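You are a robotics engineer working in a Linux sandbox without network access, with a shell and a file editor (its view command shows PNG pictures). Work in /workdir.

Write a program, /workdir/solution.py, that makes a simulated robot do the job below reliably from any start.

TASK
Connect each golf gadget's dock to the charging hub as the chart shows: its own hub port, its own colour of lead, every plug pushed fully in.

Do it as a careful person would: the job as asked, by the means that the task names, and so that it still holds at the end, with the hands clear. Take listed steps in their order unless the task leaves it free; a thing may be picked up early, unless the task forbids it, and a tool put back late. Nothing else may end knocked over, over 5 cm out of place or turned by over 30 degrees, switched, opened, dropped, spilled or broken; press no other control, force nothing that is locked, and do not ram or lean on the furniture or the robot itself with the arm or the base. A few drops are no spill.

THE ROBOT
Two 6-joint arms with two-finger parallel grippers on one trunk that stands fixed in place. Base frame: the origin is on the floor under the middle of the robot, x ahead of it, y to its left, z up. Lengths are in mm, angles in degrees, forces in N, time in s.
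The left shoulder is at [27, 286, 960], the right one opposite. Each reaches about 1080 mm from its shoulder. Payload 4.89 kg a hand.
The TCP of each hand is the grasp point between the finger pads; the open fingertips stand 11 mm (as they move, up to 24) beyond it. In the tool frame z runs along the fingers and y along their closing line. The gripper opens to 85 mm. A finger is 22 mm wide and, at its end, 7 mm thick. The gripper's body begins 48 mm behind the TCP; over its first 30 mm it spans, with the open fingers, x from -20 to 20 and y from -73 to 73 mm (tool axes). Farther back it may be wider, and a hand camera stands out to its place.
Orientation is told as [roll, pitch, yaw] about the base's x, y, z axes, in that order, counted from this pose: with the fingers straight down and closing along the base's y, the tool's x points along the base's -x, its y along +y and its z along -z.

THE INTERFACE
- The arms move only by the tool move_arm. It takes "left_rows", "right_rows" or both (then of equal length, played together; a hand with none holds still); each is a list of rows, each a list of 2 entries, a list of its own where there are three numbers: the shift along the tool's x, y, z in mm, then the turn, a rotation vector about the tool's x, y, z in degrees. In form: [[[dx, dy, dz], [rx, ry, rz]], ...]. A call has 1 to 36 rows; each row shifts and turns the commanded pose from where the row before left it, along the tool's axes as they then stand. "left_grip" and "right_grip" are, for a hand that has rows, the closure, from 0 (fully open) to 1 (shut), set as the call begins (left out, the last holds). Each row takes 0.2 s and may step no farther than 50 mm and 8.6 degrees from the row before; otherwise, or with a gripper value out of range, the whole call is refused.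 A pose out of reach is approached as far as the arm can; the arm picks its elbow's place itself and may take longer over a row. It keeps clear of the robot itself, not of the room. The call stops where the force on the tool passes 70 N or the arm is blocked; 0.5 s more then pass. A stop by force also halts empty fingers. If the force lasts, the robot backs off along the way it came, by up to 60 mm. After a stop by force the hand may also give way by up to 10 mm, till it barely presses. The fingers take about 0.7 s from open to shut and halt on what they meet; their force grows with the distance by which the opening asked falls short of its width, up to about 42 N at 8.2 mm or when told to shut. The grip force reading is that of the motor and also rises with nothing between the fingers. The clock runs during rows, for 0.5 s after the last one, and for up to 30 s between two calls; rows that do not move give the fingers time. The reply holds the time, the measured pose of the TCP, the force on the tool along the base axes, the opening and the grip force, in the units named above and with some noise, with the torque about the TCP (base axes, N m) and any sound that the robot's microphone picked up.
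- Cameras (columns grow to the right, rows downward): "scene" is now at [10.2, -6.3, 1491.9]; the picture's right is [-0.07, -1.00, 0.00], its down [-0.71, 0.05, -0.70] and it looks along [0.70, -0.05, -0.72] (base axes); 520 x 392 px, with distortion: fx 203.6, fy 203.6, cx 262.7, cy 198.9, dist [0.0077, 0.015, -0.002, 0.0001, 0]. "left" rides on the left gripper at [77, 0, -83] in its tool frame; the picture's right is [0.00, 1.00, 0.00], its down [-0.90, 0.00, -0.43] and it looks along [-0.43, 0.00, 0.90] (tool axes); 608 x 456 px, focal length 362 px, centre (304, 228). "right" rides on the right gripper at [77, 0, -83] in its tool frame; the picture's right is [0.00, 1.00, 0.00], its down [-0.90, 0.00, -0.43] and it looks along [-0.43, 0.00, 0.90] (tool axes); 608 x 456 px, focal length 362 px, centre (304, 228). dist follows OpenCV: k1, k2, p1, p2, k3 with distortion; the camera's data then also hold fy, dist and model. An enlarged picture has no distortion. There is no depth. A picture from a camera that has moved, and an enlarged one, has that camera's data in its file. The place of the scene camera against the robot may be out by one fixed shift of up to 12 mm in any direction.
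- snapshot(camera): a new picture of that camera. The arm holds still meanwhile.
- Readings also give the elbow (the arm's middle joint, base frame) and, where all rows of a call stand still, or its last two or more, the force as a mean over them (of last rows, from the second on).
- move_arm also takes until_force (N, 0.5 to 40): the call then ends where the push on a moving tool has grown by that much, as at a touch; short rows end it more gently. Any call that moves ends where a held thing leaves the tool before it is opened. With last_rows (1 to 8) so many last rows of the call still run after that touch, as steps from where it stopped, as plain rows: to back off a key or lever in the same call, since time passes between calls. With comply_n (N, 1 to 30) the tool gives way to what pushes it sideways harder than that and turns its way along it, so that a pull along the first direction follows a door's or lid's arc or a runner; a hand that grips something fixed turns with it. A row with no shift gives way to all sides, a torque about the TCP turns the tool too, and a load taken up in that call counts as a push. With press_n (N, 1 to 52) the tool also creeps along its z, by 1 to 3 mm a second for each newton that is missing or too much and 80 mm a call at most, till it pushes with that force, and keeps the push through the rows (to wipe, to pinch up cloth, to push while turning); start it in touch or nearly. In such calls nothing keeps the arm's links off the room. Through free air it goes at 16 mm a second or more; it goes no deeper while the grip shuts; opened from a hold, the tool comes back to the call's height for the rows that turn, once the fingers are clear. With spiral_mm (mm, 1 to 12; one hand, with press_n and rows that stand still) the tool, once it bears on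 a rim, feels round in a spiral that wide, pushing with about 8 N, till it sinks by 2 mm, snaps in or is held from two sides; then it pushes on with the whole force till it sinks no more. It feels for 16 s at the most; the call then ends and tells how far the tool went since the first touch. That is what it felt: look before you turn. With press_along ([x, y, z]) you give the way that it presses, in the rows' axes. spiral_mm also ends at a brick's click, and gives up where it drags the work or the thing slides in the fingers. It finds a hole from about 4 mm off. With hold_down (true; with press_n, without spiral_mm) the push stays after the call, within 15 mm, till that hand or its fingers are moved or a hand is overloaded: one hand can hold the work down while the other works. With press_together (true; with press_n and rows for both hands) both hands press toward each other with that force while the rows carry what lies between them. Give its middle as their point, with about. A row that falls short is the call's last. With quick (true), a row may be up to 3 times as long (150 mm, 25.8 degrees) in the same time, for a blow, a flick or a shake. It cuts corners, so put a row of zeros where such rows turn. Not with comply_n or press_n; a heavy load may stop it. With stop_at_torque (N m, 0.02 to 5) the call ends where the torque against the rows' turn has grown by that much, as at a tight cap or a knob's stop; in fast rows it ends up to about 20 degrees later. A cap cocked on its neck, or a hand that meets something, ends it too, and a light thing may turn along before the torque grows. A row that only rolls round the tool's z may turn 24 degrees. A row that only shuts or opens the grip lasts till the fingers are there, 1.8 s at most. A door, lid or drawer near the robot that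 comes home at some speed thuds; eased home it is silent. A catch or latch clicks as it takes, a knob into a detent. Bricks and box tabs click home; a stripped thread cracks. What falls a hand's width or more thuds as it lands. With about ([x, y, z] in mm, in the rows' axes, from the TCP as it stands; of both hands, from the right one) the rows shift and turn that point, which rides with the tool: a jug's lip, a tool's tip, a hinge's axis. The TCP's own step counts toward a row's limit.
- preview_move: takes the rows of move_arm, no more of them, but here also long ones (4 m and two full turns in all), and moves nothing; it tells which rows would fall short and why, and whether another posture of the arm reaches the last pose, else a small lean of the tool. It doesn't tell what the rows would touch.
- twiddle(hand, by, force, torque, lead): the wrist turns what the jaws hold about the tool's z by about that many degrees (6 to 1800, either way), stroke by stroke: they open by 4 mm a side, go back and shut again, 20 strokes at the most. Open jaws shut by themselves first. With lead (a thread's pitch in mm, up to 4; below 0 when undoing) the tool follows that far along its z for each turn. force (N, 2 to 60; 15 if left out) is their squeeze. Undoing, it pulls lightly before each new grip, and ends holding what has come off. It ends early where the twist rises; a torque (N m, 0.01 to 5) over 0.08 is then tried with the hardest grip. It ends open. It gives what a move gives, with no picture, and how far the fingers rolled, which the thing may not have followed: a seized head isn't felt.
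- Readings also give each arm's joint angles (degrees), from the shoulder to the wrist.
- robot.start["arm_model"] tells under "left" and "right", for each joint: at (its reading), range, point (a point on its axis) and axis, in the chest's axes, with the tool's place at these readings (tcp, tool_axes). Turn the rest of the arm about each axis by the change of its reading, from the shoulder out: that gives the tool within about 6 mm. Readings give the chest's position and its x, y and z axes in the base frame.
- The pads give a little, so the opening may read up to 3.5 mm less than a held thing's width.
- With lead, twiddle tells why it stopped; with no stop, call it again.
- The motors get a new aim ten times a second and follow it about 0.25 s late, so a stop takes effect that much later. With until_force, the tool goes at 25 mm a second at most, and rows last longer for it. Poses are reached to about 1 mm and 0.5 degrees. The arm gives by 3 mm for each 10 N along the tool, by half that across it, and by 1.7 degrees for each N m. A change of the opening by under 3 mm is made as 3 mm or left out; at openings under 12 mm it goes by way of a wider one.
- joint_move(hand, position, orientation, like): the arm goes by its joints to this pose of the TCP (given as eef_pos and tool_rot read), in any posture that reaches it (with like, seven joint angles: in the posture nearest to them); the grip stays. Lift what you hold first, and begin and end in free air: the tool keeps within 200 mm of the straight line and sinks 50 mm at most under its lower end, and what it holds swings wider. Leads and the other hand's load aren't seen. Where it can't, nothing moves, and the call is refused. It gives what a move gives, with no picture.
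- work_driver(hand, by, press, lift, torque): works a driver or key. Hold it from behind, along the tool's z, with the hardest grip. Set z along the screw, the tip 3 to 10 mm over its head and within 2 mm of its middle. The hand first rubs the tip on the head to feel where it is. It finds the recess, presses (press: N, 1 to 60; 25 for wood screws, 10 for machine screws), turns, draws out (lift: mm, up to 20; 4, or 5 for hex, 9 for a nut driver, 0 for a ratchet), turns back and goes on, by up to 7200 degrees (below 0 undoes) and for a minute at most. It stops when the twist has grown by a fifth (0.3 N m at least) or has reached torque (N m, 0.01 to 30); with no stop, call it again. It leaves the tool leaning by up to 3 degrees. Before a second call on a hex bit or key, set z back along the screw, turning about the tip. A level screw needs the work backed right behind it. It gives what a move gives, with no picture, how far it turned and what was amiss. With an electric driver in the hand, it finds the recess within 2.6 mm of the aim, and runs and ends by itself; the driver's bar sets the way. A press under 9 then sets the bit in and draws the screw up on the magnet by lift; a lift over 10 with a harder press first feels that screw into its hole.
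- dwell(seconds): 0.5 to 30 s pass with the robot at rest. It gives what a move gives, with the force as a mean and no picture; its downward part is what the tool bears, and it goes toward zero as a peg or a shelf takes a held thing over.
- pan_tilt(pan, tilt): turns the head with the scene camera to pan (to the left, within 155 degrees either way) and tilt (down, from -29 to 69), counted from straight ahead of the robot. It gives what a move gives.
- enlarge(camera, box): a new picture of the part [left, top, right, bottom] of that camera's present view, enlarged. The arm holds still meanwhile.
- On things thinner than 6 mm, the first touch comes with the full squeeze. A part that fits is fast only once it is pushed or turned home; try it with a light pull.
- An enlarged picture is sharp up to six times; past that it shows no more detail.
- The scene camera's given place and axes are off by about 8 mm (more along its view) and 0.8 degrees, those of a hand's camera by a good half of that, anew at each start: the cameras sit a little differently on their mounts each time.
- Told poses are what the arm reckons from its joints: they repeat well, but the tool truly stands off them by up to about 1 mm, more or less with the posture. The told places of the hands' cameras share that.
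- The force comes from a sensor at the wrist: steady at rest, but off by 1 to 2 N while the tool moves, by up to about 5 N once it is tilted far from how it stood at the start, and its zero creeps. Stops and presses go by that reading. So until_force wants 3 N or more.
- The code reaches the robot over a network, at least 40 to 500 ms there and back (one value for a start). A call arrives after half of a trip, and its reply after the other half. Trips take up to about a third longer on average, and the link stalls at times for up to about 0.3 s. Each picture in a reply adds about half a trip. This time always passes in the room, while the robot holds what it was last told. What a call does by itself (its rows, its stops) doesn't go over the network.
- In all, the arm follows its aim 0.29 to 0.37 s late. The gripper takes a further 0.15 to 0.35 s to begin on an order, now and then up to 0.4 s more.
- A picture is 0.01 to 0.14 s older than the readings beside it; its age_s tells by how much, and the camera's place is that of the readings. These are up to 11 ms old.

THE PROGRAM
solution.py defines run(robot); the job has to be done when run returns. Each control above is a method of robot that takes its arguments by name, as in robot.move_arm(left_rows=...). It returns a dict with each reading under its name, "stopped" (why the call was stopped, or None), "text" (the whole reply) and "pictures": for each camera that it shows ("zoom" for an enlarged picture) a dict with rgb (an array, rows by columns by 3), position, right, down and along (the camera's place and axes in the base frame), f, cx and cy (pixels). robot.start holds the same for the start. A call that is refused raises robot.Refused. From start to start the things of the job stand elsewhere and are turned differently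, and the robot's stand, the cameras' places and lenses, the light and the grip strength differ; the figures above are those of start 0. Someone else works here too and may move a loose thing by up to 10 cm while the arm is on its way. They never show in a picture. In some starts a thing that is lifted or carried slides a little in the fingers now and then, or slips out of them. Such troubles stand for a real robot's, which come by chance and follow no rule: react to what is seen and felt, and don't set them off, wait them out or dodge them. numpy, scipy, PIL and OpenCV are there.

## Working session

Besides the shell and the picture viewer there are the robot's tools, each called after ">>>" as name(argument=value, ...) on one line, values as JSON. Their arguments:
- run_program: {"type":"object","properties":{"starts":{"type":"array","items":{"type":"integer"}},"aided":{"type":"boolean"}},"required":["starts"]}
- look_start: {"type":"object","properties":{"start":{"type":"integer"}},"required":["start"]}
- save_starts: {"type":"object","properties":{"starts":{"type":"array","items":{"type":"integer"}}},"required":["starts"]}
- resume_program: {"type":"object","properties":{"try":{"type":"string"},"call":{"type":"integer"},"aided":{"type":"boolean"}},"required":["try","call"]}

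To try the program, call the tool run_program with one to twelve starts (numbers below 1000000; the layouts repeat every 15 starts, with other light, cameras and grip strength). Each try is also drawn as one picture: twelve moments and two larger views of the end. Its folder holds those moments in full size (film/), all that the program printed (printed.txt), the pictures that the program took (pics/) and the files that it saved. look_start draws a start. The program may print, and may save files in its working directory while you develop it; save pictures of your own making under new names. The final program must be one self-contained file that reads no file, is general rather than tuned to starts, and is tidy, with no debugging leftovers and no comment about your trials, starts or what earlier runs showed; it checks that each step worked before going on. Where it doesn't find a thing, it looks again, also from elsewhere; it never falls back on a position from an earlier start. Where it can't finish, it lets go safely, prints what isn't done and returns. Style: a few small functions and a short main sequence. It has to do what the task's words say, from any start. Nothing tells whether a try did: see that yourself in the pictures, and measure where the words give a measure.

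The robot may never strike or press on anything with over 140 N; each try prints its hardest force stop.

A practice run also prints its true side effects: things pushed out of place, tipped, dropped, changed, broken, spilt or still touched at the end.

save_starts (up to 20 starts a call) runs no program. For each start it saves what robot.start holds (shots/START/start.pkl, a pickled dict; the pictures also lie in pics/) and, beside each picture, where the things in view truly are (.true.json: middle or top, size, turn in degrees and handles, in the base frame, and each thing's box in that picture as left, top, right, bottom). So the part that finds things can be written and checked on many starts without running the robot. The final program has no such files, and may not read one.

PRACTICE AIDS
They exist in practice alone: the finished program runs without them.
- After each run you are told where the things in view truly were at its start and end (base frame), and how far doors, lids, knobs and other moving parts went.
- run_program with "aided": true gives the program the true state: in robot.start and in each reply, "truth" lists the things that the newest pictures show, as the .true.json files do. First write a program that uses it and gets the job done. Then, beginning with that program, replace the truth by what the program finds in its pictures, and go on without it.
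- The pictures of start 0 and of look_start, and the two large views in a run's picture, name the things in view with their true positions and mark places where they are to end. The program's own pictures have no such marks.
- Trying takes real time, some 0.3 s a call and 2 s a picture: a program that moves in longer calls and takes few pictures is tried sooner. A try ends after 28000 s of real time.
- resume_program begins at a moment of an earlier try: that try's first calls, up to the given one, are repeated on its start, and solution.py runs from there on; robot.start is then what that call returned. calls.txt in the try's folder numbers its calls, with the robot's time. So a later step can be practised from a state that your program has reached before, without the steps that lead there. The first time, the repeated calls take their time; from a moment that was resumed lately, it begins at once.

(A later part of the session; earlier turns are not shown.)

>>> run_program(starts=[1,2,3,4,5,6,7,8,9,10,11,12])

```text
start 1: the program ran to its end; ended at 14 s after 11 calls; force stops 0; side effects: none; picture: runs/005_start1/film.png
truly, at the start (base frame, mm): red lead middle [850.0, 181.0, 743.0]; red plug middle [743.0, 169.0, 746.0], turned -95.0 degrees; red plug middle [739.0, 122.0, 746.0], turned -95.0 degrees; green lead middle [804.0, -345.0, 743.0]; green plug middle [691.0, -392.0, 746.0], turned -56.0 degrees; green plug middle [717.0, -431.0, 746.0], turned -56.0 degrees; blue lead middle [831.0, 315.0, 743.0]; blue plug middle [714.0, 279.0, 746.0], turned -62.0 degrees; blue plug middle [736.0, 238.0, 746.0], turned -62.0 degrees; purple lead middle [817.0, -320.0, 745.0]; purple plug middle [702.0, -273.0, 746.0], turned -96.0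 degrees; purple plug middle [697.0, -320.0, 746.0], turned -96.0 degrees; yellow lead middle [884.0, -521.0, 743.0]; yellow plug middle [762.0, -504.0, 746.0], turned -87.0 degrees; yellow plug middle [765.0, -551.0, 746.0], turned -87.0 degrees
truly, at the end (base frame, mm): red lead middle [850.0, 181.0, 743.0]; red plug middle [743.0, 169.0, 746.0], turned -95.0 degrees; red plug middle [739.0, 122.0, 746.0], turned -95.0 degrees; green lead middle [804.0, -345.0, 743.0]; green plug middle [691.0, -392.0, 746.0], turned -56.0 degrees; green plug middle [717.0, -431.0, 746.0], turned -56.0 degrees; blue lead middle [831.0, 315.0, 743.0]; blue plug middle [714.0, 279.0, 746.0], turned -62.0 degrees; blue plug middle [736.0, 238.0, 746.0], turned -62.0 degrees; purple lead middle [817.0, -320.0, 745.0]; purple plug middle [702.0, -273.0, 746.0], turned -96.0 degrees; purple plug middle [697.0, -320.0, 746.0], turned -96.0 degrees; yellow lead middle [884.0, -521.0, 743.0]; yellow plug middle [762.0, -504.0, 746.0], turned -87.0 degrees; yellow plug middle [765.0, -551.0, 746.0], turned -87.0 degrees
left [ 480  600 1080] -> [479.3, 600.1, 1079.7] [-0.2, -0.1, 0.0] [0.2, 0.0, -0.3] 85.2 None [] [-40.4, -6.9, 0.0, 105.7, 98.7, 89.8, -40.4]
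right [ 480 -600 1080] -> [479.4, -599.6, 1079.1] [0.1, -0.2, 0.0] [0.0, -0.6, 0.8] 85.2 None [] [-40.4, -6.9, 0.0, 105.9, 98.9, 89.8, -40.3]
left [ 660  350 1060] -> [659.0, 350.7, 1059.3] [0.0, 0.0, 0.0] [0.0, 0.2, -0.1] 85.2 None [] [-6.3, 14.0, 0.0, 86.5, 100.5, 90.0, -6.3]
right [ 660 -350 1060] -> [660.2, -349.4, 1059.6] [-0.1, 0.2, 0.0] [0.0, -0.5, 0.0] 85.2 None [] [-6.1, 14.2, 0.0, 86.1, 100.2, 90.2, -6.0]
left [620  50 950] -> [619.3, 50.2, 949.5] [0.1, -20.0, -0.1] [-0.3, 0.2, -0.8] 85.2 None [] [25.0, 22.2, 0.0, 99.7, 140.2, 98.4, 23.5]

start 2: the program ran to its end; ended at 15 s after 11 calls; force stops 0; side effects: none; picture: runs/005_start2/film.png
truly, at the start (base frame, mm): red lead middle [867.0, 326.0, 743.0]; red plug middle [748.0, 353.0, 746.0], turned -92.0 degrees; red plug middle [746.0, 306.0, 746.0], turned -92.0 degrees; green lead middle [769.0, -371.0, 743.0]; green plug middle [678.0, -288.0, 746.0], turned -121.0 degrees; green plug middle [654.0, -328.0, 746.0], turned -121.0 degrees; blue lead middle [783.0, 403.0, 743.0]; blue plug middle [663.0, 386.0, 746.0], turned -74.0 degrees; blue plug middle [676.0, 341.0, 746.0], turned -74.0 degrees; purple lead middle [828.0, -257.0, 743.0]; purple plug middle [740.0, -172.0, 746.0], turned -123.0 degrees; purple plug middle [715.0, -212.0, 746.0], turned -123.0 degrees; yellow lead middle [809.0, -516.0, 743.0]; yellow plug middle [717.0, -436.0, 746.0], turned -120.0 degrees; yellow plug middle [693.0, -476.0, 746.0], turned -120.0 degrees
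truly, at the end (base frame, mm): red lead middle [867.0, 326.0, 743.0]; red plug middle [748.0, 353.0, 746.0], turned -92.0 degrees; red plug middle [746.0, 306.0, 746.0], turned -92.0 degrees; green lead middle [769.0, -371.0, 743.0]; green plug middle [678.0, -288.0, 746.0], turned -121.0 degrees; green plug middle [654.0, -328.0, 746.0], turned -121.0 degrees; blue lead middle [783.0, 403.0, 743.0]; blue plug middle [663.0, 386.0, 746.0], turned -74.0 degrees; blue plug middle [676.0, 341.0, 746.0], turned -74.0 degrees; purple lead middle [828.0, -257.0, 743.0]; purple plug middle [740.0, -172.0, 746.0], turned -123.0 degrees; purple plug middle [715.0, -212.0, 746.0], turned -123.0 degrees; yellow lead middle [809.0, -516.0, 743.0]; yellow plug middle [717.0, -436.0, 746.0], turned -120.0 degrees; yellow plug middle [693.0, -476.0, 746.0], turned -120.0 degrees
left [ 480  600 1080] -> [479.1, 600.7, 1080.5] [-0.2, -0.1, 0.0] [0.0, 0.2, 0.4] 85.3 None [] [-40.5, -6.9, 0.0, 105.6, 98.6, 89.8, -40.5]
right [ 480 -600 1080] -> [480.5, -599.5, 1080.3] [0.0, 0.0, 0.0] [-0.3, 0.5, 0.2] 85.3 None [] [-40.2, -6.8, 0.0, 105.6, 98.8, 90.0, -40.2]
left [ 660  350 1060] -> [659.6, 349.9, 1059.8] [0.1, 0.1, 0.0] [-0.2, -0.1, -0.1] 85.3 None [] [-6.1, 14.0, 0.0, 86.3, 100.3, 90.1, -6.2]
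right [ 660 -350 1060] -> [659.9, -350.9, 1060.1] [0.0, 0.0, 0.0] [0.5, 0.4, -0.1] 85.3 None [] [-6.3, 14.0, 0.0, 86.3, 100.4, 90.0, -6.3]
left [620  50 950] -> [619.1, 50.2, 950.0] [0.2, -20.0, 0.0] [-0.9, 1.1, 1.1] 85.3 None [] [25.1, 22.2, 0.0, 99.7, 140.2, 98.5, 23.8]

start 3: the program ran to its end; ended at 17 s after 11 calls; force stops 0; side effects: none; picture: runs/005_start3/film.png
truly, at the start (base frame, mm): red lead middle [768.0, 242.0, 743.0]; red plug middle [693.0, 308.0, 746.0], turned -120.0 degrees; red plug middle [669.0, 267.0, 746.0], turned -120.0 degrees; green lead middle [815.0, -319.0, 743.0]; green plug middle [693.0, -309.0, 746.0], turned -84.0 degrees; green plug middle [698.0, -356.0, 746.0], turned -84.0 degrees; blue lead middle [871.0, 402.0, 743.0]; blue plug middle [750.0, 423.0, 746.0], turned -89.0 degrees; blue plug middle [751.0, 376.0, 746.0], turned -89.0 degrees; purple lead middle [779.0, -191.0, 743.0]; purple plug middle [691.0, -104.0, 746.0], turned -120.0 degrees; purple plug middle [668.0, -145.0, 746.0], turned -120.0 degrees; yellow lead middle [974.0, -501.0, 743.0]; yellow plug middle [864.0, -449.0, 746.0], turned -104.0 degrees; yellow plug middle [852.0, -495.0, 746.0], turned -104.0 degrees
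truly, at the end (base frame, mm): red lead middle [768.0, 242.0, 743.0]; red plug middle [693.0, 308.0, 746.0], turned -120.0 degrees; red plug middle [669.0, 267.0, 746.0], turned -120.0 degrees; green lead middle [815.0, -319.0, 743.0]; green plug middle [693.0, -309.0, 746.0], turned -84.0 degrees; green plug middle [698.0, -356.0, 746.0], turned -84.0 degrees; blue lead middle [871.0, 402.0, 743.0]; blue plug middle [750.0, 423.0, 746.0], turned -89.0 degrees; blue plug middle [751.0, 376.0, 746.0], turned -89.0 degrees; purple lead middle [779.0, -191.0, 743.0]; purple plug middle [691.0, -104.0, 746.0], turned -120.0 degrees; purple plug middle [668.0, -145.0, 746.0], turned -120.0 degrees; yellow lead middle [974.0, -501.0, 743.0]; yellow plug middle [864.0, -449.0, 746.0], turned -104.0 degrees; yellow plug middle [852.0, -495.0, 746.0], turned -104.0 degrees; charging chart middle [1067.0, 6.0, 935.0], turned -94.0 degrees
left [ 480  600 1080] -> [479.1, 600.2, 1079.2] [-0.1, -0.1, 0.0] [0.0, -0.2, -0.2] 85.1 None [] [-40.4, -6.9, 0.0, 105.8, 98.9, 89.9, -40.4]
right [ 480 -600 1080] -> [479.1, -600.2, 1080.3] [0.2, -0.1, 0.0] [-0.1, 0.2, 0.3] 85.1 None [] [-40.5, -6.9, 0.0, 105.7, 98.7, 89.8, -40.5]
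left [ 660  350 1060] -> [659.6, 349.6, 1059.2] [0.2, 0.1, 0.0] [0.1, 0.0, -0.2] 85.1 None [] [-6.1, 14.1, 0.0, 86.3, 100.3, 90.2, -6.1]
right [ 660 -350 1060] -> [659.1, -351.3, 1060.4] [0.0, 0.0, 0.0] [-0.2, 0.1, 0.2] 85.1 None [] [-6.3, 13.9, 0.0, 86.4, 100.3, 90.0, -6.3]
left [620  50 950] -> [619.2, 49.2, 949.1] [0.3, -20.0, -0.1] [0.6, 0.4, -0.1] 85.1 None [] [25.2, 22.3, 0.0, 99.6, 140.1, 98.6, 23.7]

start 4: the program ran to its end; ended at 16 s after 11 calls; force stops 0; side effects: none; picture: runs/005_start4/film.png
truly, at the start (base frame, mm): red lead middle [814.0, 312.0, 743.0]; red plug middle [691.0, 304.0, 746.0], turned -75.0 degrees; red plug middle [703.0, 258.0, 746.0], turned -75.0 degrees; green lead middle [780.0, -337.0, 743.0]; green plug middle [660.0, -312.0, 746.0], turned -91.0 degrees; green plug middle [660.0, -359.0, 746.0], turned -91.0 degrees; blue lead middle [916.0, 454.0, 743.0]; purple lead middle [964.0, -199.0, 743.0]; purple plug middle [839.0, -206.0, 746.0], turned -66.0 degrees; purple plug middle [858.0, -249.0, 746.0], turned -66.0 degrees; yellow lead middle [890.0, -401.0, 743.0]; yellow plug middle [774.0, -440.0, 746.0], turned -60.0 degrees; yellow plug middle [798.0, -481.0, 746.0], turned -60.0 degrees
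truly, at the end (base frame, mm): red lead middle [814.0, 312.0, 743.0]; red plug middle [691.0, 304.0, 746.0], turned -75.0 degrees; red plug middle [703.0, 258.0, 746.0], turned -75.0 degrees; green lead middle [780.0, -337.0, 743.0]; green plug middle [660.0, -312.0, 746.0], turned -91.0 degrees; green plug middle [660.0, -359.0, 746.0], turned -91.0 degrees; blue lead middle [916.0, 454.0, 743.0]; blue plug middle [815.0, 384.0, 746.0], turned -67.0 degrees; purple lead middle [964.0, -199.0, 743.0]; purple plug middle [839.0, -206.0, 746.0], turned -66.0 degrees; purple plug middle [858.0, -249.0, 746.0], turned -66.0 degrees; yellow lead middle [890.0, -401.0, 743.0]; yellow plug middle [774.0, -440.0, 746.0], turned -60.0 degrees; yellow plug middle [798.0, -481.0, 746.0], turned -60.0 degrees
left [ 480  600 1080] -> [480.4, 600.5, 1080.7] [-0.2, 0.0, -0.1] [0.0, -0.1, 0.9] 85.3 None [] [-40.4, -6.7, 0.0, 105.4, 98.6, 89.8, -40.4]
right [ 480 -600 1080] -> [480.6, -600.1, 1080.4] [0.0, 0.0, 0.0] [0.1, 0.2, -0.2] 85.3 None [] [-40.2, -6.8, 0.0, 105.5, 98.7, 90.0, -40.2]
left [ 660  350 1060] -> [660.1, 350.6, 1060.2] [0.0, 0.0, 0.0] [-0.8, 0.1, -0.2] 85.3 None [] [-6.3, 14.1, 0.0, 86.2, 100.3, 90.0, -6.3]
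right [ 660 -350 1060] -> [659.5, -351.5, 1059.8] [0.0, 0.0, 0.0] [0.2, 0.2, 0.0] 85.3 None [] [-6.3, 14.0, 0.0, 86.4, 100.4, 90.0, -6.3]
left [620  50 950] -> [619.2, 50.4, 949.7] [0.2, -20.0, 0.0] [0.0, -0.1, -0.6] 85.3 None [] [25.0, 22.2, 0.0, 99.8, 140.2, 98.5, 23.7]

start 5: the program ran to its end; ended at 17 s after 11 calls; force stops 0; side effects: none; picture: runs/005_start5/film.png
truly, at the start (base frame, mm): red lead middle [773.0, 408.0, 743.0]; red plug middle [655.0, 377.0, 746.0], turned -63.0 degrees; red plug middle [674.0, 334.0, 746.0], turned -64.0 degrees; green lead middle [776.0, -226.0, 746.0]; green plug middle [654.0, -198.0, 746.0], turned -84.0 degrees; green plug middle [659.0, -245.0, 746.0], turned -84.0 degrees; blue lead middle [834.0, 430.0, 744.0]; blue plug middle [733.0, 489.0, 746.0], turned -106.0 degrees; blue plug middle [706.0, 444.0, 747.0], turned -105.0 degrees; purple lead middle [852.0, -220.0, 743.0]; purple plug middle [782.0, -120.0, 746.0], turned -100.0 degrees; purple plug middle [774.0, -166.0, 746.0], turned -100.0 degrees; yellow lead middle [766.0, -268.0, 743.0]; yellow plug middle [656.0, -323.0, 746.0], turned -53.0 degrees; yellow plug middle [685.0, -360.0, 746.0], turned -53.0 degrees
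truly, at the end (base frame, mm): red lead middle [773.0, 408.0, 743.0]; green lead middle [776.0, -226.0, 746.0]; green plug middle [654.0, -198.0, 746.0], turned -84.0 degrees; green plug middle [659.0, -245.0, 746.0], turned -84.0 degrees; blue lead middle [834.0, 430.0, 744.0]; blue plug middle [733.0, 489.0, 746.0], turned -106.0 degrees; blue plug middle [706.0, 444.0, 747.0], turned -105.0 degrees; purple lead middle [852.0, -220.0, 743.0]; purple plug middle [782.0, -120.0, 746.0], turned -100.0 degrees; purple plug middle [774.0, -166.0, 746.0], turned -100.0 degrees; yellow lead middle [766.0, -268.0, 743.0]; yellow plug middle [656.0, -323.0, 746.0], turned -53.0 degrees; yellow plug middle [685.0, -360.0, 746.0], turned -53.0 degrees
left [ 480  600 1080] -> [479.6, 600.4, 1079.3] [-0.2, -0.1, 0.0] [0.2, -0.2, 0.6] 85.2 None [] [-40.5, -6.9, 0.0, 105.8, 98.8, 89.7, -40.5]
right [ 480 -600 1080] -> [478.6, -599.9, 1080.2] [0.2, -0.1, 0.0] [-0.1, 0.4, 0.0] 85.2 None [] [-40.5, -7.1, 0.0, 105.8, 98.7, 89.8, -40.5]
left [ 660  350 1060] -> [659.8, 350.2, 1059.7] [0.1, 0.1, 0.0] [-0.1, 0.5, 0.7] 85.2 None [] [-6.1, 14.1, 0.0, 86.2, 100.3, 90.2, -6.1]
right [ 660 -350 1060] -> [658.6, -351.1, 1059.9] [0.0, -0.1, 0.0] [-0.2, 0.5, -0.1] 85.2 None [] [-6.3, 13.8, 0.0, 86.5, 100.4, 90.0, -6.3]
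left [620  50 950] -> [619.2, 50.8, 949.3] [0.2, -20.0, 0.0] [-0.1, 1.0, 1.7] 85.2 None [] [25.0, 22.2, 0.0, 99.8, 140.3, 98.4, 23.6]

start 6: the program ran to its end; ended at 15 s after 11 calls; force stops 0; side effects: none; picture: runs/005_start6/film.png
truly, at the start (base frame, mm): red lead middle [853.0, 322.0, 743.0]; red plug middle [730.0, 322.0, 746.0], turned -79.0 degrees; red plug middle [739.0, 276.0, 746.0], turned -79.0 degrees; green lead middle [803.0, -228.0, 743.0]; green plug middle [680.0, -243.0, 746.0], turned -64.0 degrees; green plug middle [700.0, -285.0, 746.0], turned -64.0 degrees; blue lead middle [958.0, 456.0, 743.0]; blue plug middle [836.0, 467.0, 746.0], turned -85.0 degrees; blue plug middle [841.0, 420.0, 746.0], turned -85.0 degrees; purple lead middle [834.0, -207.0, 745.0]; purple plug middle [748.0, -115.0, 746.0], turned -106.0 degrees; purple plug middle [735.0, -160.0, 746.0], turned -106.0 degrees; yellow lead middle [796.0, -391.0, 743.0]; yellow plug middle [678.0, -423.0, 746.0], turned -64.0 degrees; yellow plug middle [699.0, -465.0, 746.0], turned -64.0 degrees
truly, at the end (base frame, mm): red lead middle [853.0, 322.0, 743.0]; red plug middle [730.0, 322.0, 746.0], turned -79.0 degrees; red plug middle [739.0, 276.0, 746.0], turned -79.0 degrees; green lead middle [803.0, -228.0, 743.0]; green plug middle [680.0, -243.0, 746.0], turned -64.0 degrees; green plug middle [700.0, -285.0, 746.0], turned -64.0 degrees; blue lead middle [958.0, 456.0, 743.0]; blue plug middle [836.0, 467.0, 746.0], turned -85.0 degrees; blue plug middle [841.0, 420.0, 746.0], turned -85.0 degrees; purple lead middle [834.0, -207.0, 745.0]; purple plug middle [748.0, -115.0, 746.0], turned -106.0 degrees; purple plug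 middle [735.0, -160.0, 746.0], turned -106.0 degrees; yellow lead middle [796.0, -391.0, 743.0]; yellow plug middle [678.0, -423.0, 746.0], turned -64.0 degrees; yellow plug middle [699.0, -465.0, 746.0], turned -64.0 degrees
left [ 480  600 1080] -> [479.4, 599.0, 1080.4] [-0.2, -0.1, 0.0] [-0.3, -0.4, -0.2] 85.2 None [] [-40.3, -7.0, 0.0, 105.7, 98.7, 89.8, -40.3]
right [ 480 -600 1080] -> [478.7, -600.0, 1079.4] [0.1, -0.1, 0.0] [-0.2, 0.4, 0.2] 85.2 None [] [-40.4, -7.0, 0.0, 105.8, 98.9, 89.9, -40.4]
left [ 660  350 1060] -> [659.8, 350.4, 1060.3] [0.0, 0.0, 0.0] [-0.1, 0.2, -0.2] 85.2 None [] [-6.2, 14.0, 0.0, 86.2, 100.2, 90.0, -6.2]
right [ 660 -350 1060] -> [659.3, -350.7, 1059.9] [-0.1, 0.0, 0.0] [0.1, -0.4, -0.3] 85.2 None [] [-6.2, 13.9, 0.0, 86.4, 100.4, 90.0, -6.2]
left [620  50 950] -> [619.5, 50.0, 949.9] [0.0, -19.9, -0.1] [-0.3, 0.3, -1.0] 85.2 None [] [24.9, 22.2, 0.0, 99.7, 140.1, 98.2, 23.5]

start 7: the program ran to its end; ended at 15 s after 11 calls; force stops 0; side effects: none; picture: runs/005_start7/film.png
truly, at the start (base frame, mm): red lead middle [807.0, 311.0, 743.0]; red plug middle [684.0, 314.0, 746.0], turned -80.0 degrees; red plug middle [692.0, 268.0, 746.0], turned -80.0 degrees; green lead middle [784.0, -305.0, 743.0]; green plug middle [665.0, -333.0, 746.0], turned -66.0 degrees; green plug middle [684.0, -376.0, 746.0], turned -66.0 degrees; blue lead middle [780.0, 456.0, 743.0]; blue plug middle [657.0, 453.0, 746.0], turned -78.0 degrees; blue plug middle [667.0, 407.0, 746.0], turned -78.0 degrees; purple lead middle [760.0, -58.0, 766.0]; purple plug middle [665.0, -113.0, 746.0], turned -57.0 degrees; purple plug middle [690.0, -152.0, 746.0], turned -57.0 degrees; yellow lead middle [858.0, -299.0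, 744.0]; yellow plug middle [739.0, -326.0, 746.0], turned -67.0 degrees; yellow plug middle [758.0, -369.0, 746.0], turned -66.0 degrees
truly, at the end (base frame, mm): red lead middle [807.0, 311.0, 743.0]; red plug middle [692.0, 268.0, 746.0], turned -80.0 degrees; green lead middle [784.0, -305.0, 743.0]; green plug middle [665.0, -333.0, 746.0], turned -66.0 degrees; green plug middle [684.0, -376.0, 746.0], turned -66.0 degrees; blue lead middle [780.0, 456.0, 743.0]; blue plug middle [657.0, 453.0, 746.0], turned -78.0 degrees; purple lead middle [760.0, -58.0, 766.0]; purple plug middle [665.0, -113.0, 746.0], turned -57.0 degrees; purple plug middle [690.0, -152.0, 746.0], turned -57.0 degrees; yellow lead middle [858.0, -299.0, 744.0]; yellow plug middle [739.0, -326.0, 746.0], turned -67.0 degrees; yellow plug middle [758.0, -369.0, 746.0], turned -66.0 degrees; charging chart middle [1057.0, 66.0, 935.0], turned -97.0 degrees
left [ 480  600 1080] -> [479.5, 600.5, 1080.1] [-0.2, -0.1, 0.0] [0.3, -0.4, -0.1] 85.3 None [] [-40.4, -6.8, 0.0, 105.6, 98.7, 89.8, -40.5]
right [ 480 -600 1080] -> [479.7, -600.5, 1080.0] [0.2, -0.1, 0.1] [0.3, 0.3, 0.0] 85.3 None [] [-40.4, -6.9, 0.0, 105.6, 98.7, 89.8, -40.5]
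left [ 660  350 1060] -> [659.4, 349.8, 1059.2] [0.1, 0.0, 0.0] [0.7, 0.3, -0.1] 85.3 None [] [-6.1, 14.0, 0.0, 86.4, 100.4, 90.1, -6.2]
right [ 660 -350 1060] -> [659.5, -351.2, 1060.2] [0.0, 0.0, 0.1] [0.2, -0.1, -0.4] 85.3 None [] [-6.3, 14.0, 0.0, 86.3, 100.3, 90.0, -6.4]
left [620  50 950] -> [619.7, 50.6, 949.5] [0.0, -19.9, 0.1] [-0.2, 1.0, -0.5] 85.3 None [] [24.9, 22.3, 0.0, 99.7, 140.1, 98.3, 23.7]

start 8: the program ran to its end; ended at 16 s after 11 calls; force stops 0; side effects: none; picture: runs/005_start8/film.png
truly, at the start (base frame, mm): red lead middle [824.0, 293.0, 743.0]; red plug middle [707.0, 303.0, 746.0], turned -95.0 degrees; red plug middle [703.0, 256.0, 746.0], turned -95.0 degrees; green lead middle [782.0, -317.0, 743.0]; green plug middle [659.0, -338.0, 746.0], turned -70.0 degrees; green plug middle [680.0, -381.0, 746.0], turned -71.0 degrees; blue lead middle [766.0, 382.0, 743.0]; blue plug middle [686.0, 475.0, 746.0], turned -128.0 degrees; blue plug middle [657.0, 438.0, 746.0], turned -128.0 degrees; purple lead middle [1015.0, -186.0, 743.0]; purple plug middle [896.0, -218.0, 746.0], turned -64.0 degrees; purple plug middle [917.0, -260.0, 746.0], turned -64.0 degrees; yellow lead middle [870.0, -338.0, 744.0]; yellow plug middle [747.0, -347.0, 746.0], turned -73.0 degrees; yellow plug middle [762.0, -392.0, 746.0], turned -73.0 degrees
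truly, at the end (base frame, mm): red lead middle [824.0, 293.0, 743.0]; red plug middle [707.0, 303.0, 746.0], turned -95.0 degrees; red plug middle [703.0, 256.0, 746.0], turned -95.0 degrees; green lead middle [782.0, -317.0, 743.0]; green plug middle [659.0, -338.0, 746.0], turned -70.0 degrees; green plug middle [680.0, -381.0, 746.0], turned -71.0 degrees; blue lead middle [766.0, 382.0, 743.0]; blue plug middle [686.0, 475.0, 746.0], turned -128.0 degrees; blue plug middle [657.0, 438.0, 746.0], turned -128.0 degrees; purple lead middle [1015.0, -186.0, 743.0]; purple plug middle [896.0, -218.0, 746.0], turned -64.0 degrees; purple plug middle [917.0, -260.0, 746.0], turned -64.0 degrees; yellow lead middle [870.0, -338.0, 744.0]; yellow plug middle [747.0, -347.0, 746.0], turned -73.0 degrees; yellow plug middle [762.0, -392.0, 746.0], turned -73.0 degrees
left [ 480  600 1080] -> [479.2, 600.3, 1080.4] [-0.2, 0.0, 0.0] [-0.2, -0.6, 0.1] 85.1 None [] [-40.4, -6.9, 0.0, 105.6, 98.6, 89.8, -40.4]
right [ 480 -600 1080] -> [480.4, -600.4, 1080.8] [-0.1, 0.1, 0.0] [0.2, -0.4, -0.7] 85.1 None [] [-40.2, -6.7, 0.0, 105.4, 98.6, 90.1, -40.2]
left [ 660  350 1060] -> [660.3, 351.5, 1059.8] [0.0, 0.0, 0.0] [0.4, 0.1, 0.1] 85.1 None [] [-6.3, 14.1, 0.0, 86.3, 100.3, 90.0, -6.3]
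right [ 660 -350 1060] -> [659.3, -351.5, 1059.8] [-0.1, 0.0, 0.0] [0.0, -0.2, -0.3] 85.1 None [] [-6.3, 14.0, 0.0, 86.4, 100.4, 90.1, -6.3]
left [620  50 950] -> [620.6, 50.9, 949.6] [-0.2, -20.2, 0.1] [0.5, 0.1, -0.3] 85.1 None [] [24.8, 22.2, 0.0, 99.8, 140.6, 98.2, 23.6]

start 9: the program ran to its end; ended at 16 s after 11 calls; force stops 0; side effects: none; picture: runs/005_start9/film.png
truly, at the start (base frame, mm): red lead middle [782.0, 280.0, 743.0]; red plug middle [668.0, 246.0, 746.0], turned -70.0 degrees; red plug middle [685.0, 202.0, 746.0], turned -70.0 degrees; green lead middle [761.0, -206.0, 743.0]; green plug middle [649.0, -245.0, 746.0], turned -58.0 degrees; green plug middle [675.0, -285.0, 746.0], turned -58.0 degrees; blue lead middle [879.0, 408.0, 743.0]; blue plug middle [770.0, 464.0, 746.0], turned -106.0 degrees; blue plug middle [756.0, 419.0, 746.0], turned -106.0 degrees; purple lead middle [775.0, -205.0, 745.0]; purple plug middle [660.0, -152.0, 746.0], turned -84.0 degrees; purple plug middle [665.0, -199.0, 747.0], turned -84.0 degrees; yellow lead middle [881.0, -362.0, 743.0]; yellow plug middle [769.0, -411.0, 746.0], turned -55.0 degrees; yellow plug middle [796.0, -450.0, 746.0], turned -55.0 degrees
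truly, at the end (base frame, mm): red lead middle [782.0, 280.0, 743.0]; red plug middle [668.0, 246.0, 746.0], turned -70.0 degrees; red plug middle [685.0, 202.0, 746.0], turned -70.0 degrees; green lead middle [761.0, -206.0, 743.0]; green plug middle [649.0, -245.0, 746.0], turned -58.0 degrees; green plug middle [675.0, -285.0, 746.0], turned -58.0 degrees; blue lead middle [879.0, 408.0, 743.0]; blue plug middle [770.0, 464.0, 746.0], turned -106.0 degrees; blue plug middle [756.0, 419.0, 746.0], turned -106.0 degrees; purple lead middle [775.0, -205.0, 745.0]; purple plug middle [660.0, -152.0, 746.0], turned -84.0 degrees; purple plug middle [665.0, -199.0, 747.0], turned -84.0 degrees; yellow lead middle [881.0, -362.0, 743.0]; yellow plug middle [769.0, -411.0, 746.0], turned -55.0 degrees; yellow plug middle [796.0, -450.0, 746.0], turned -55.0 degrees
left [ 480  600 1080] -> [479.4, 599.6, 1080.4] [-0.3, -0.1, 0.0] [0.5, -0.6, 0.6] 85.2 None [] [-40.4, -6.9, 0.0, 105.7, 98.6, 89.7, -40.4]
right [ 480 -600 1080] -> [480.1, -600.2, 1080.3] [0.2, -0.1, 0.0] [0.1, 0.0, -0.3] 85.2 None [] [-40.4, -6.9, 0.0, 105.6, 98.7, 89.8, -40.4]
left [ 660  350 1060] -> [659.5, 350.9, 1060.0] [-0.1, 0.0, 0.0] [0.1, 0.0, 0.7] 85.2 None [] [-6.3, 14.0, 0.0, 86.3, 100.3, 89.9, -6.3]
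right [ 660 -350 1060] -> [660.0, -349.8, 1059.5] [-0.1, 0.1, 0.0] [-0.1, -0.4, 0.0] 85.2 None [] [-6.1, 14.1, 0.0, 86.2, 100.3, 90.1, -6.1]
left [620  50 950] -> [619.5, 50.9, 949.0] [0.4, -19.9, -0.1] [0.4, 0.1, 0.8] 85.2 None [] [25.0, 22.3, 0.0, 99.6, 140.0, 98.6, 23.6]

start 10: the program ran to its end; ended at 15 s after 11 calls; force stops 0; side effects: none; picture: runs/005_start10/film.png
truly, at the start (base frame, mm): red lead middle [780.0, 357.0, 743.0]; red plug middle [658.0, 382.0, 746.0], turned -87.0 degrees; red plug middle [661.0, 336.0, 746.0], turned -87.0 degrees; green lead middle [1000.0, -355.0, 743.0]; green plug middle [879.0, -333.0, 746.0], turned -89.0 degrees; green plug middle [880.0, -380.0, 746.0], turned -89.0 degrees; blue lead middle [924.0, 424.0, 743.0]; blue plug middle [805.0, 450.0, 746.0], turned -92.0 degrees; blue plug middle [803.0, 403.0, 746.0], turned -92.0 degrees; purple lead middle [825.0, -221.0, 743.0]; purple plug middle [779.0, -115.0, 746.0], turned -92.0 degrees; purple plug middle [778.0, -161.0, 746.0], turned -92.0 degrees; yellow lead middle [824.0, -392.0, 743.0]; yellow plug middle [752.0, -290.0, 746.0], turned -126.0 degrees; yellow plug middle [725.0, -328.0, 746.0], turned -126.0 degrees
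truly, at the end (base frame, mm): red lead middle [780.0, 357.0, 743.0]; red plug middle [658.0, 382.0, 746.0], turned -87.0 degrees; red plug middle [661.0, 336.0, 746.0], turned -87.0 degrees; green lead middle [1000.0, -355.0, 743.0]; green plug middle [879.0, -333.0, 746.0], turned -89.0 degrees; green plug middle [880.0, -380.0, 746.0], turned -89.0 degrees; blue lead middle [924.0, 424.0, 743.0]; blue plug middle [805.0, 450.0, 746.0], turned -92.0 degrees; blue plug middle [803.0, 403.0, 746.0], turned -92.0 degrees; purple lead middle [825.0, -221.0, 743.0]; purple plug middle [779.0, -115.0, 746.0], turned -92.0 degrees; purple plug middle [778.0, -161.0, 746.0], turned -92.0 degrees; yellow lead middle [824.0, -392.0, 743.0]; yellow plug middle [752.0, -290.0, 746.0], turned -126.0 degrees; yellow plug middle [725.0, -328.0, 746.0], turned -126.0 degrees
left [ 480  600 1080] -> [479.9, 600.1, 1080.4] [-0.2, -0.1, 0.0] [-0.1, -0.6, 0.0] 85.2 None [] [-40.4, -6.9, 0.0, 105.6, 98.7, 89.8, -40.4]
right [ 480 -600 1080] -> [479.7, -600.1, 1079.9] [0.2, -0.1, -0.1] [0.1, 0.4, 0.1] 85.2 None [] [-40.4, -6.9, 0.0, 105.7, 98.8, 89.8, -40.3]
left [ 660  350 1060] -> [660.0, 350.7, 1060.2] [0.0, 0.0, 0.0] [0.1, -0.2, 0.2] 85.2 None [] [-6.2, 14.1, 0.0, 86.3, 100.3, 90.0, -6.2]
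right [ 660 -350 1060] -> [660.1, -350.8, 1059.9] [0.0, -0.1, -0.1] [-0.2, 0.2, -0.1] 85.2 None [] [-6.3, 14.0, 0.0, 86.3, 100.4, 90.0, -6.2]
left [620  50 950] -> [620.4, 50.2, 950.1] [0.2, -20.0, 0.1] [0.5, 0.3, 0.3] 85.2 None [] [25.0, 22.3, 0.0, 99.5, 140.0, 98.4, 23.7]

start 11: the program ran to its end; ended at 16 s after 11 calls; force stops 0; side effects: none; picture: runs/005_start11/film.png
truly, at the start (base frame, mm): red lead middle [1000.0, 270.0, 743.0]; red plug middle [891.0, 327.0, 746.0], turned -107.0 degrees; red plug middle [878.0, 282.0, 746.0], turned -106.0 degrees; green lead middle [767.0, -305.0, 745.0]; green plug middle [653.0, -260.0, 746.0], turned -69.0 degrees; green plug middle [670.0, -304.0, 746.0], turned -69.0 degrees; blue lead middle [994.0, 392.0, 743.0]; blue plug middle [877.0, 428.0, 746.0], turned -96.0 degrees; blue plug middle [872.0, 381.0, 746.0], turned -96.0 degrees; purple lead middle [958.0, -250.0, 743.0]; purple plug middle [834.0, -208.0, 746.0], turned -103.0 degrees; purple plug middle [845.0, -256.0, 746.0], turned -99.0 degrees; yellow lead middle [946.0, -326.0, 743.0]; yellow plug middle [828.0, -295.0, 746.0], turned -93.0 degrees; yellow plug middle [823.0, -343.0, 746.0], turned -93.0 degrees
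truly, at the end (base frame, mm): red lead middle [1000.0, 270.0, 743.0]; red plug middle [891.0, 327.0, 746.0], turned -107.0 degrees; green lead middle [767.0, -305.0, 745.0]; green plug middle [653.0, -260.0, 746.0], turned -69.0 degrees; green plug middle [670.0, -304.0, 746.0], turned -69.0 degrees; blue lead middle [994.0, 392.0, 743.0]; blue plug middle [877.0, 428.0, 746.0], turned -96.0 degrees; blue plug middle [872.0, 381.0, 746.0], turned -96.0 degrees; purple lead middle [958.0, -250.0, 743.0]; purple plug middle [834.0, -208.0, 746.0], turned -103.0 degrees; purple plug middle [845.0, -256.0, 746.0], turned -99.0 degrees; yellow lead middle [946.0, -326.0, 743.0]; yellow plug middle [828.0, -295.0, 746.0], turned -93.0 degrees; yellow plug middle [823.0, -343.0, 746.0], turned -93.0 degrees
left [ 480  600 1080] -> [479.0, 600.3, 1080.2] [-0.2, -0.1, 0.0] [-0.3, 0.1, 0.2] 85.1 None [] [-40.5, -7.0, 0.0, 105.7, 98.6, 89.8, -40.5]
right [ 480 -600 1080] -> [479.5, -599.8, 1079.7] [0.3, 0.0, 0.0] [-0.5, 1.0, -0.3] 85.1 None [] [-40.4, -6.8, 0.0, 105.6, 98.6, 89.8, -40.4]
left [ 660  350 1060] -> [659.3, 349.8, 1059.9] [0.1, 0.0, 0.0] [-0.2, 0.4, -0.3] 85.1 None [] [-6.1, 14.0, 0.0, 86.4, 100.3, 90.1, -6.1]
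right [ 660 -350 1060] -> [659.3, -351.1, 1059.8] [0.0, 0.1, 0.0] [-0.1, 0.1, 0.5] 85.1 None [] [-6.3, 14.0, 0.0, 86.4, 100.3, 90.0, -6.3]
left [620  50 950] -> [619.9, 49.9, 949.8] [0.0, -19.9, 0.1] [-1.1, 1.6, 0.6] 85.1 None [] [24.9, 22.3, 0.0, 99.6, 140.0, 98.2, 23.7]

start 12: the program ran to its end; ended at 18 s after 11 calls; force stops 0; side effects: none; picture: runs/005_start12/film.png
truly, at the start (base frame, mm): red lead middle [850.0, 308.0, 743.0]; red plug middle [750.0, 262.0, 746.0], turned -74.0 degrees; red plug middle [764.0, 217.0, 746.0], turned -74.0 degrees; green lead middle [778.0, -277.0, 743.0]; green plug middle [665.0, -228.0, 746.0], turned -103.0 degrees; green plug middle [655.0, -274.0, 746.0], turned -103.0 degrees; blue lead middle [805.0, 408.0, 743.0]; blue plug middle [684.0, 426.0, 746.0], turned -88.0 degrees; blue plug middle [686.0, 379.0, 746.0], turned -88.0 degrees; purple lead middle [757.0, -166.0, 743.0]; purple plug middle [641.0, -128.0, 746.0], turned -67.0 degrees; purple plug middle [659.0, -171.0, 746.0], turned -67.0 degrees; yellow lead middle [828.0, -315.0, 743.0]; yellow plug middle [706.0, -312.0, 747.0], turned -78.0 degrees; yellow plug middle [713.0, -358.0, 746.0], turned -81.0 degrees
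truly, at the end (base frame, mm): red lead middle [850.0, 308.0, 743.0]; red plug middle [750.0, 262.0, 746.0], turned -74.0 degrees; red plug middle [764.0, 217.0, 746.0], turned -74.0 degrees; green lead middle [778.0, -277.0, 743.0]; green plug middle [665.0, -228.0, 746.0], turned -103.0 degrees; green plug middle [655.0, -274.0, 746.0], turned -103.0 degrees; blue lead middle [805.0, 408.0, 743.0]; blue plug middle [686.0, 379.0, 746.0], turned -88.0 degrees; purple lead middle [757.0, -166.0, 743.0]; purple plug middle [641.0, -128.0, 746.0], turned -67.0 degrees; purple plug middle [659.0, -171.0, 746.0], turned -67.0 degrees; yellow lead middle [828.0, -315.0, 743.0]; yellow plug middle [706.0, -312.0, 747.0], turned -78.0 degrees; yellow plug middle [713.0, -358.0, 746.0], turned -81.0 degrees
left [ 480  600 1080] -> [480.7, 599.4, 1079.2] [-0.2, -0.2, 0.0] [-0.4, 0.0, 0.2] 85.2 None [] [-40.3, -6.8, 0.0, 105.7, 98.9, 89.8, -40.3]
right [ 480 -600 1080] -> [479.5, -600.6, 1079.8] [0.2, -0.1, 0.0] [0.7, -0.1, -0.6] 85.2 None [] [-40.4, -6.9, 0.0, 105.6, 98.7, 89.8, -40.4]
left [ 660  350 1060] -> [660.4, 349.5, 1059.0] [0.0, 0.0, -0.1] [-0.9, 0.0, 0.6] 85.2 None [] [-6.1, 14.2, 0.0, 86.2, 100.4, 90.0, -6.1]
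right [ 660 -350 1060] -> [660.1, -351.2, 1060.0] [0.0, 0.0, 0.0] [0.1, -0.4, 0.2] 85.2 None [] [-6.3, 14.1, 0.0, 86.3, 100.3, 90.0, -6.2]
left [620  50 950] -> [619.7, 49.8, 948.9] [-0.1, -20.1, 0.0] [-0.2, -0.6, 0.8] 85.2 None [] [25.0, 22.3, 0.0, 99.8, 140.5, 98.3, 23.7]
```

>>> run_program(starts=[0,13,14])

```text
start 0: the program ran to its end; ended at 15 s after 11 calls; force stops 0; side effects: none; picture: runs/006_start0/film.png
truly, at the start (base frame, mm): red lead middle [758.0, 269.0, 742.0]; red plug middle [657.0, 326.0, 746.0], turned -108.0 degrees; red plug middle [643.0, 281.0, 746.0], turned -108.0 degrees; green lead middle [854.0, -318.0, 744.0]; green plug middle [737.0, -331.0, 746.0], turned -71.0 degrees; green plug middle [739.0, -369.0, 746.0], turned -70.0 degrees; blue lead middle [862.0, 345.0, 743.0]; blue plug middle [754.0, 404.0, 746.0], turned -108.0 degrees; blue plug middle [740.0, 360.0, 746.0], turned -108.0 degrees; purple lead middle [853.0, -251.0, 743.0]; purple plug middle [735.0, -220.0, 746.0], turned -94.0 degrees; purple plug middle [731.0, -267.0, 746.0], turned -94.0 degrees; yellow lead middle [911.0, -439.0, 743.0]; yellow plug middle [802.0, -495.0, 746.0], turned -74.0 degrees
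truly, at the end (base frame, mm): red lead middle [758.0, 269.0, 742.0]; red plug middle [657.0, 326.0, 746.0], turned -108.0 degrees; red plug middle [643.0, 281.0, 746.0], turned -108.0 degrees; green lead middle [854.0, -318.0, 744.0]; green plug middle [737.0, -331.0, 746.0], turned -71.0 degrees; green plug middle [739.0, -369.0, 746.0], turned -70.0 degrees; blue lead middle [862.0, 345.0, 743.0]; blue plug middle [754.0, 404.0, 746.0], turned -108.0 degrees; blue plug middle [740.0, 360.0, 746.0], turned -108.0 degrees; purple lead middle [853.0, -251.0, 743.0]; purple plug middle [735.0, -220.0, 746.0], turned -94.0 degrees; purple plug middle [731.0, -267.0, 746.0], turned -94.0 degrees; yellow lead middle [911.0, -439.0, 743.0]; yellow plug middle [789.0, -450.0, 746.0], turned -74.0 degrees; yellow plug middle [802.0, -495.0, 746.0], turned -74.0 degrees
left [ 480  600 1080] -> [480.1, 600.5, 1079.8] [-0.2, -0.1, 0.0] [-0.1, 0.2, -0.6] 85.2 None [] [-40.4, -6.8, 0.0, 105.6, 98.8, 89.8, -40.4]
right [ 480 -600 1080] -> [479.5, -599.9, 1080.5] [0.2, -0.1, 0.0] [-0.2, 1.0, 0.3] 85.2 None [] [-40.4, -6.9, 0.0, 105.6, 98.7, 89.8, -40.4]
left [ 660  350 1060] -> [660.0, 350.7, 1059.8] [0.0, -0.1, 0.0] [0.2, 0.4, -0.4] 85.2 None [] [-6.3, 14.1, 0.0, 86.3, 100.4, 90.0, -6.3]
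right [ 660 -350 1060] -> [660.4, -350.6, 1059.9] [0.0, 0.0, 0.0] [0.1, 0.5, 0.6] 85.2 None [] [-6.2, 14.1, 0.0, 86.2, 100.4, 90.0, -6.2]
left [620  50 950] -> [619.2, 50.5, 950.2] [0.3, -19.9, 0.0] [-0.2, 2.9, -1.2] 85.2 None [] [25.0, 22.2, 0.0, 99.6, 139.9, 98.5, 23.7]

start 13: the program ran to its end; ended at 16 s after 11 calls; force stops 0; side effects: none; picture: runs/006_start13/film.png
truly, at the start (base frame, mm): red lead middle [1004.0, 215.0, 743.0]; red plug middle [885.0, 242.0, 746.0], turned -92.0 degrees; red plug middle [883.0, 195.0, 746.0], turned -92.0 degrees; green lead middle [775.0, -386.0, 743.0]; green plug middle [660.0, -344.0, 746.0], turned -99.0 degrees; green plug middle [653.0, -390.0, 746.0], turned -99.0 degrees; blue lead middle [809.0, 256.0, 743.0]; blue plug middle [698.0, 264.0, 746.0], turned -102.0 degrees; blue plug middle [688.0, 218.0, 746.0], turned -102.0 degrees; purple lead middle [963.0, -301.0, 743.0]; purple plug middle [839.0, -302.0, 746.0], turned -75.0 degrees; purple plug middle [851.0, -347.0, 746.0], turned -75.0 degrees; yellow lead middle [906.0, -606.0, 743.0]; yellow plug middle [794.0, -558.0, 746.0], turned -102.0 degrees; yellow plug middle [784.0, -604.0, 746.0], turned -102.0 degrees
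truly, at the end (base frame, mm): red lead middle [1004.0, 215.0, 743.0]; red plug middle [885.0, 242.0, 746.0], turned -92.0 degrees; red plug middle [883.0, 195.0, 746.0], turned -92.0 degrees; green lead middle [775.0, -386.0, 743.0]; green plug middle [660.0, -344.0, 746.0], turned -99.0 degrees; green plug middle [653.0, -390.0, 746.0], turned -99.0 degrees; blue lead middle [809.0, 256.0, 743.0]; blue plug middle [698.0, 264.0, 746.0], turned -102.0 degrees; blue plug middle [688.0, 218.0, 746.0], turned -102.0 degrees; purple lead middle [963.0, -301.0, 743.0]; purple plug middle [839.0, -302.0, 746.0], turned -75.0 degrees; purple plug middle [851.0, -347.0, 746.0], turned -75.0 degrees; yellow lead middle [906.0, -606.0, 743.0]; yellow plug middle [794.0, -558.0, 746.0], turned -102.0 degrees; yellow plug middle [784.0, -604.0, 746.0], turned -102.0 degrees
left [ 480  600 1080] -> [478.9, 600.5, 1079.7] [-0.3, -0.1, 0.0] [0.1, -0.4, 0.0] 85.3 None [] [-40.5, -6.9, 0.0, 105.7, 98.7, 89.8, -40.5]
right [ 480 -600 1080] -> [481.1, -598.9, 1080.6] [0.0, 0.0, 0.0] [0.2, -0.2, 0.0] 85.3 None [] [-40.0, -6.7, 0.0, 105.5, 98.7, 90.0, -40.0]
left [ 660  350 1060] -> [659.6, 351.4, 1059.7] [0.0, 0.1, 0.0] [0.2, 0.2, -0.3] 85.3 None [] [-6.3, 14.0, 0.0, 86.3, 100.3, 90.0, -6.3]
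right [ 660 -350 1060] -> [660.3, -351.1, 1060.2] [0.0, 0.0, 0.0] [0.1, 0.2, 0.2] 85.3 None [] [-6.3, 14.1, 0.0, 86.2, 100.3, 90.0, -6.3]
left [620  50 950] -> [619.3, 50.6, 949.2] [0.1, -20.1, 0.0] [-0.7, -1.4, -0.6] 85.3 None [] [25.0, 22.2, 0.0, 99.9, 140.4, 98.5, 23.6]

start 14: the program ran to its end; ended at 15 s after 11 calls; force stops 0; side effects: none; picture: runs/006_start14/film.png
truly, at the start (base frame, mm): red lead middle [818.0, 347.0, 743.0]; red plug middle [697.0, 381.0, 746.0], turned -85.0 degrees; red plug middle [702.0, 334.0, 746.0], turned -85.0 degrees; green lead middle [760.0, -359.0, 743.0]; green plug middle [650.0, -311.0, 746.0], turned -108.0 degrees; green plug middle [635.0, -356.0, 746.0], turned -108.0 degrees; blue lead middle [891.0, 430.0, 743.0]; blue plug middle [769.0, 431.0, 746.0], turned -80.0 degrees; blue plug middle [777.0, 385.0, 746.0], turned -80.0 degrees; purple lead middle [816.0, -83.0, 764.0]; purple plug middle [764.0, -138.0, 746.0], turned -82.0 degrees; purple plug middle [770.0, -184.0, 746.0], turned -82.0 degrees; yellow lead middle [858.0, -304.0, 743.0]; yellow plug middle [736.0, -294.0, 746.0], turned -84.0 degrees; yellow plug middle [741.0, -341.0, 746.0], turned -84.0 degrees
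truly, at the end (base frame, mm): red lead middle [818.0, 347.0, 743.0]; red plug middle [697.0, 381.0, 746.0], turned -85.0 degrees; red plug middle [702.0, 334.0, 746.0], turned -85.0 degrees; green lead middle [760.0, -359.0, 743.0]; green plug middle [650.0, -311.0, 746.0], turned -108.0 degrees; green plug middle [635.0, -356.0, 746.0], turned -108.0 degrees; blue lead middle [891.0, 430.0, 743.0]; blue plug middle [769.0, 431.0, 746.0], turned -80.0 degrees; blue plug middle [777.0, 385.0, 746.0], turned -80.0 degrees; purple lead middle [816.0, -83.0, 764.0]; purple plug middle [764.0, -138.0, 746.0], turned -82.0 degrees; purple plug middle [770.0, -184.0, 746.0], turned -82.0 degrees; yellow lead middle [858.0, -304.0, 743.0]; yellow plug middle [736.0, -294.0, 746.0], turned -84.0 degrees; yellow plug middle [741.0, -341.0, 746.0], turned -84.0 degrees
left [ 480  600 1080] -> [479.5, 600.1, 1079.7] [-0.1, 0.0, 0.0] [-0.3, -1.1, -0.3] 85.3 None [] [-40.4, -6.8, 0.0, 105.7, 98.7, 89.9, -40.4]
right [ 480 -600 1080] -> [479.7, -599.6, 1079.8] [0.0, -0.1, -0.1] [0.2, 0.6, -0.2] 85.3 None [] [-40.3, -6.9, 0.0, 105.8, 98.9, 89.9, -40.2]
left [ 660  350 1060] -> [659.2, 350.6, 1059.6] [0.0, 0.0, 0.0] [-0.9, -0.3, 0.6] 85.3 None [] [-6.3, 14.0, 0.0, 86.5, 100.4, 90.0, -6.2]
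right [ 660 -350 1060] -> [660.4, -350.9, 1060.1] [0.0, -0.1, 0.0] [0.1, -0.3, -0.2] 85.3 None [] [-6.3, 14.1, 0.0, 86.3, 100.4, 90.0, -6.2]
left [620  50 950] -> [619.8, 49.9, 950.0] [-0.1, -20.1, 0.1] [-1.6, -1.3, 0.2] 85.3 None [] [25.0, 22.2, 0.0, 99.7, 140.4, 98.3, 23.7]
```

```bash
cd /workdir; ls runs
```

```text
002_start1
003_start0
004_start0
005_start1
005_start10
005_start11
005_start12
005_start2
005_start3
005_start4
005_start5
005_start6
005_start7
005_start8
005_start9
006_start0
006_start13
006_start14
```

```bash
cd /workdir; ls runs/005_start1/pics | tr '\n' ' '; python3 - <<'EOF'
import pickle,cv2,numpy as np,glob
ims=[];im2=[]
for i in range(15):
    L=pickle.load(open(glob.glob(f'runs/00[56]_start{i}/log.pkl')[0],'rb'))
    a=L[1]['rgb'][:,:,::-1].copy(); cv2.putText(a,str(i),(5,25),0,1,(0,0,255),2); ims.append(cv2.resize(a,(440,332),interpolation=cv2.INTER_AREA))
    a=L[5]['rgb'][::-1,::-1,::-1].copy(); cv2.putText(a,str(i),(5,25),0,1,(0,0,255),2); im2.append(cv2.resize(a,(440,332),interpolation=cv2.INTER_AREA))
ims.append(ims[0]*0);im2.append(ims[0]*0)
cv2.imwrite('v/a.png',np.vstack([np.hstack(ims[r*4:r*4+4]) for r in range(4)]))
cv2.imwrite('v/b.png',np.vstack([np.hstack(im2[r*4:r*4+4]) for r in range(4)]))
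EOF
```

```text
000_left.json 000_left.png 000_right.json 000_right.png 000_scene.json 000_scene.png 004_scene.json 004_scene.png 005_zoom.json 005_zoom.png 006_zoom.json 006_zoom.png 008_left.json 008_left.png 011_right.json 011_right.png 013_left.json 013_left.png 
```

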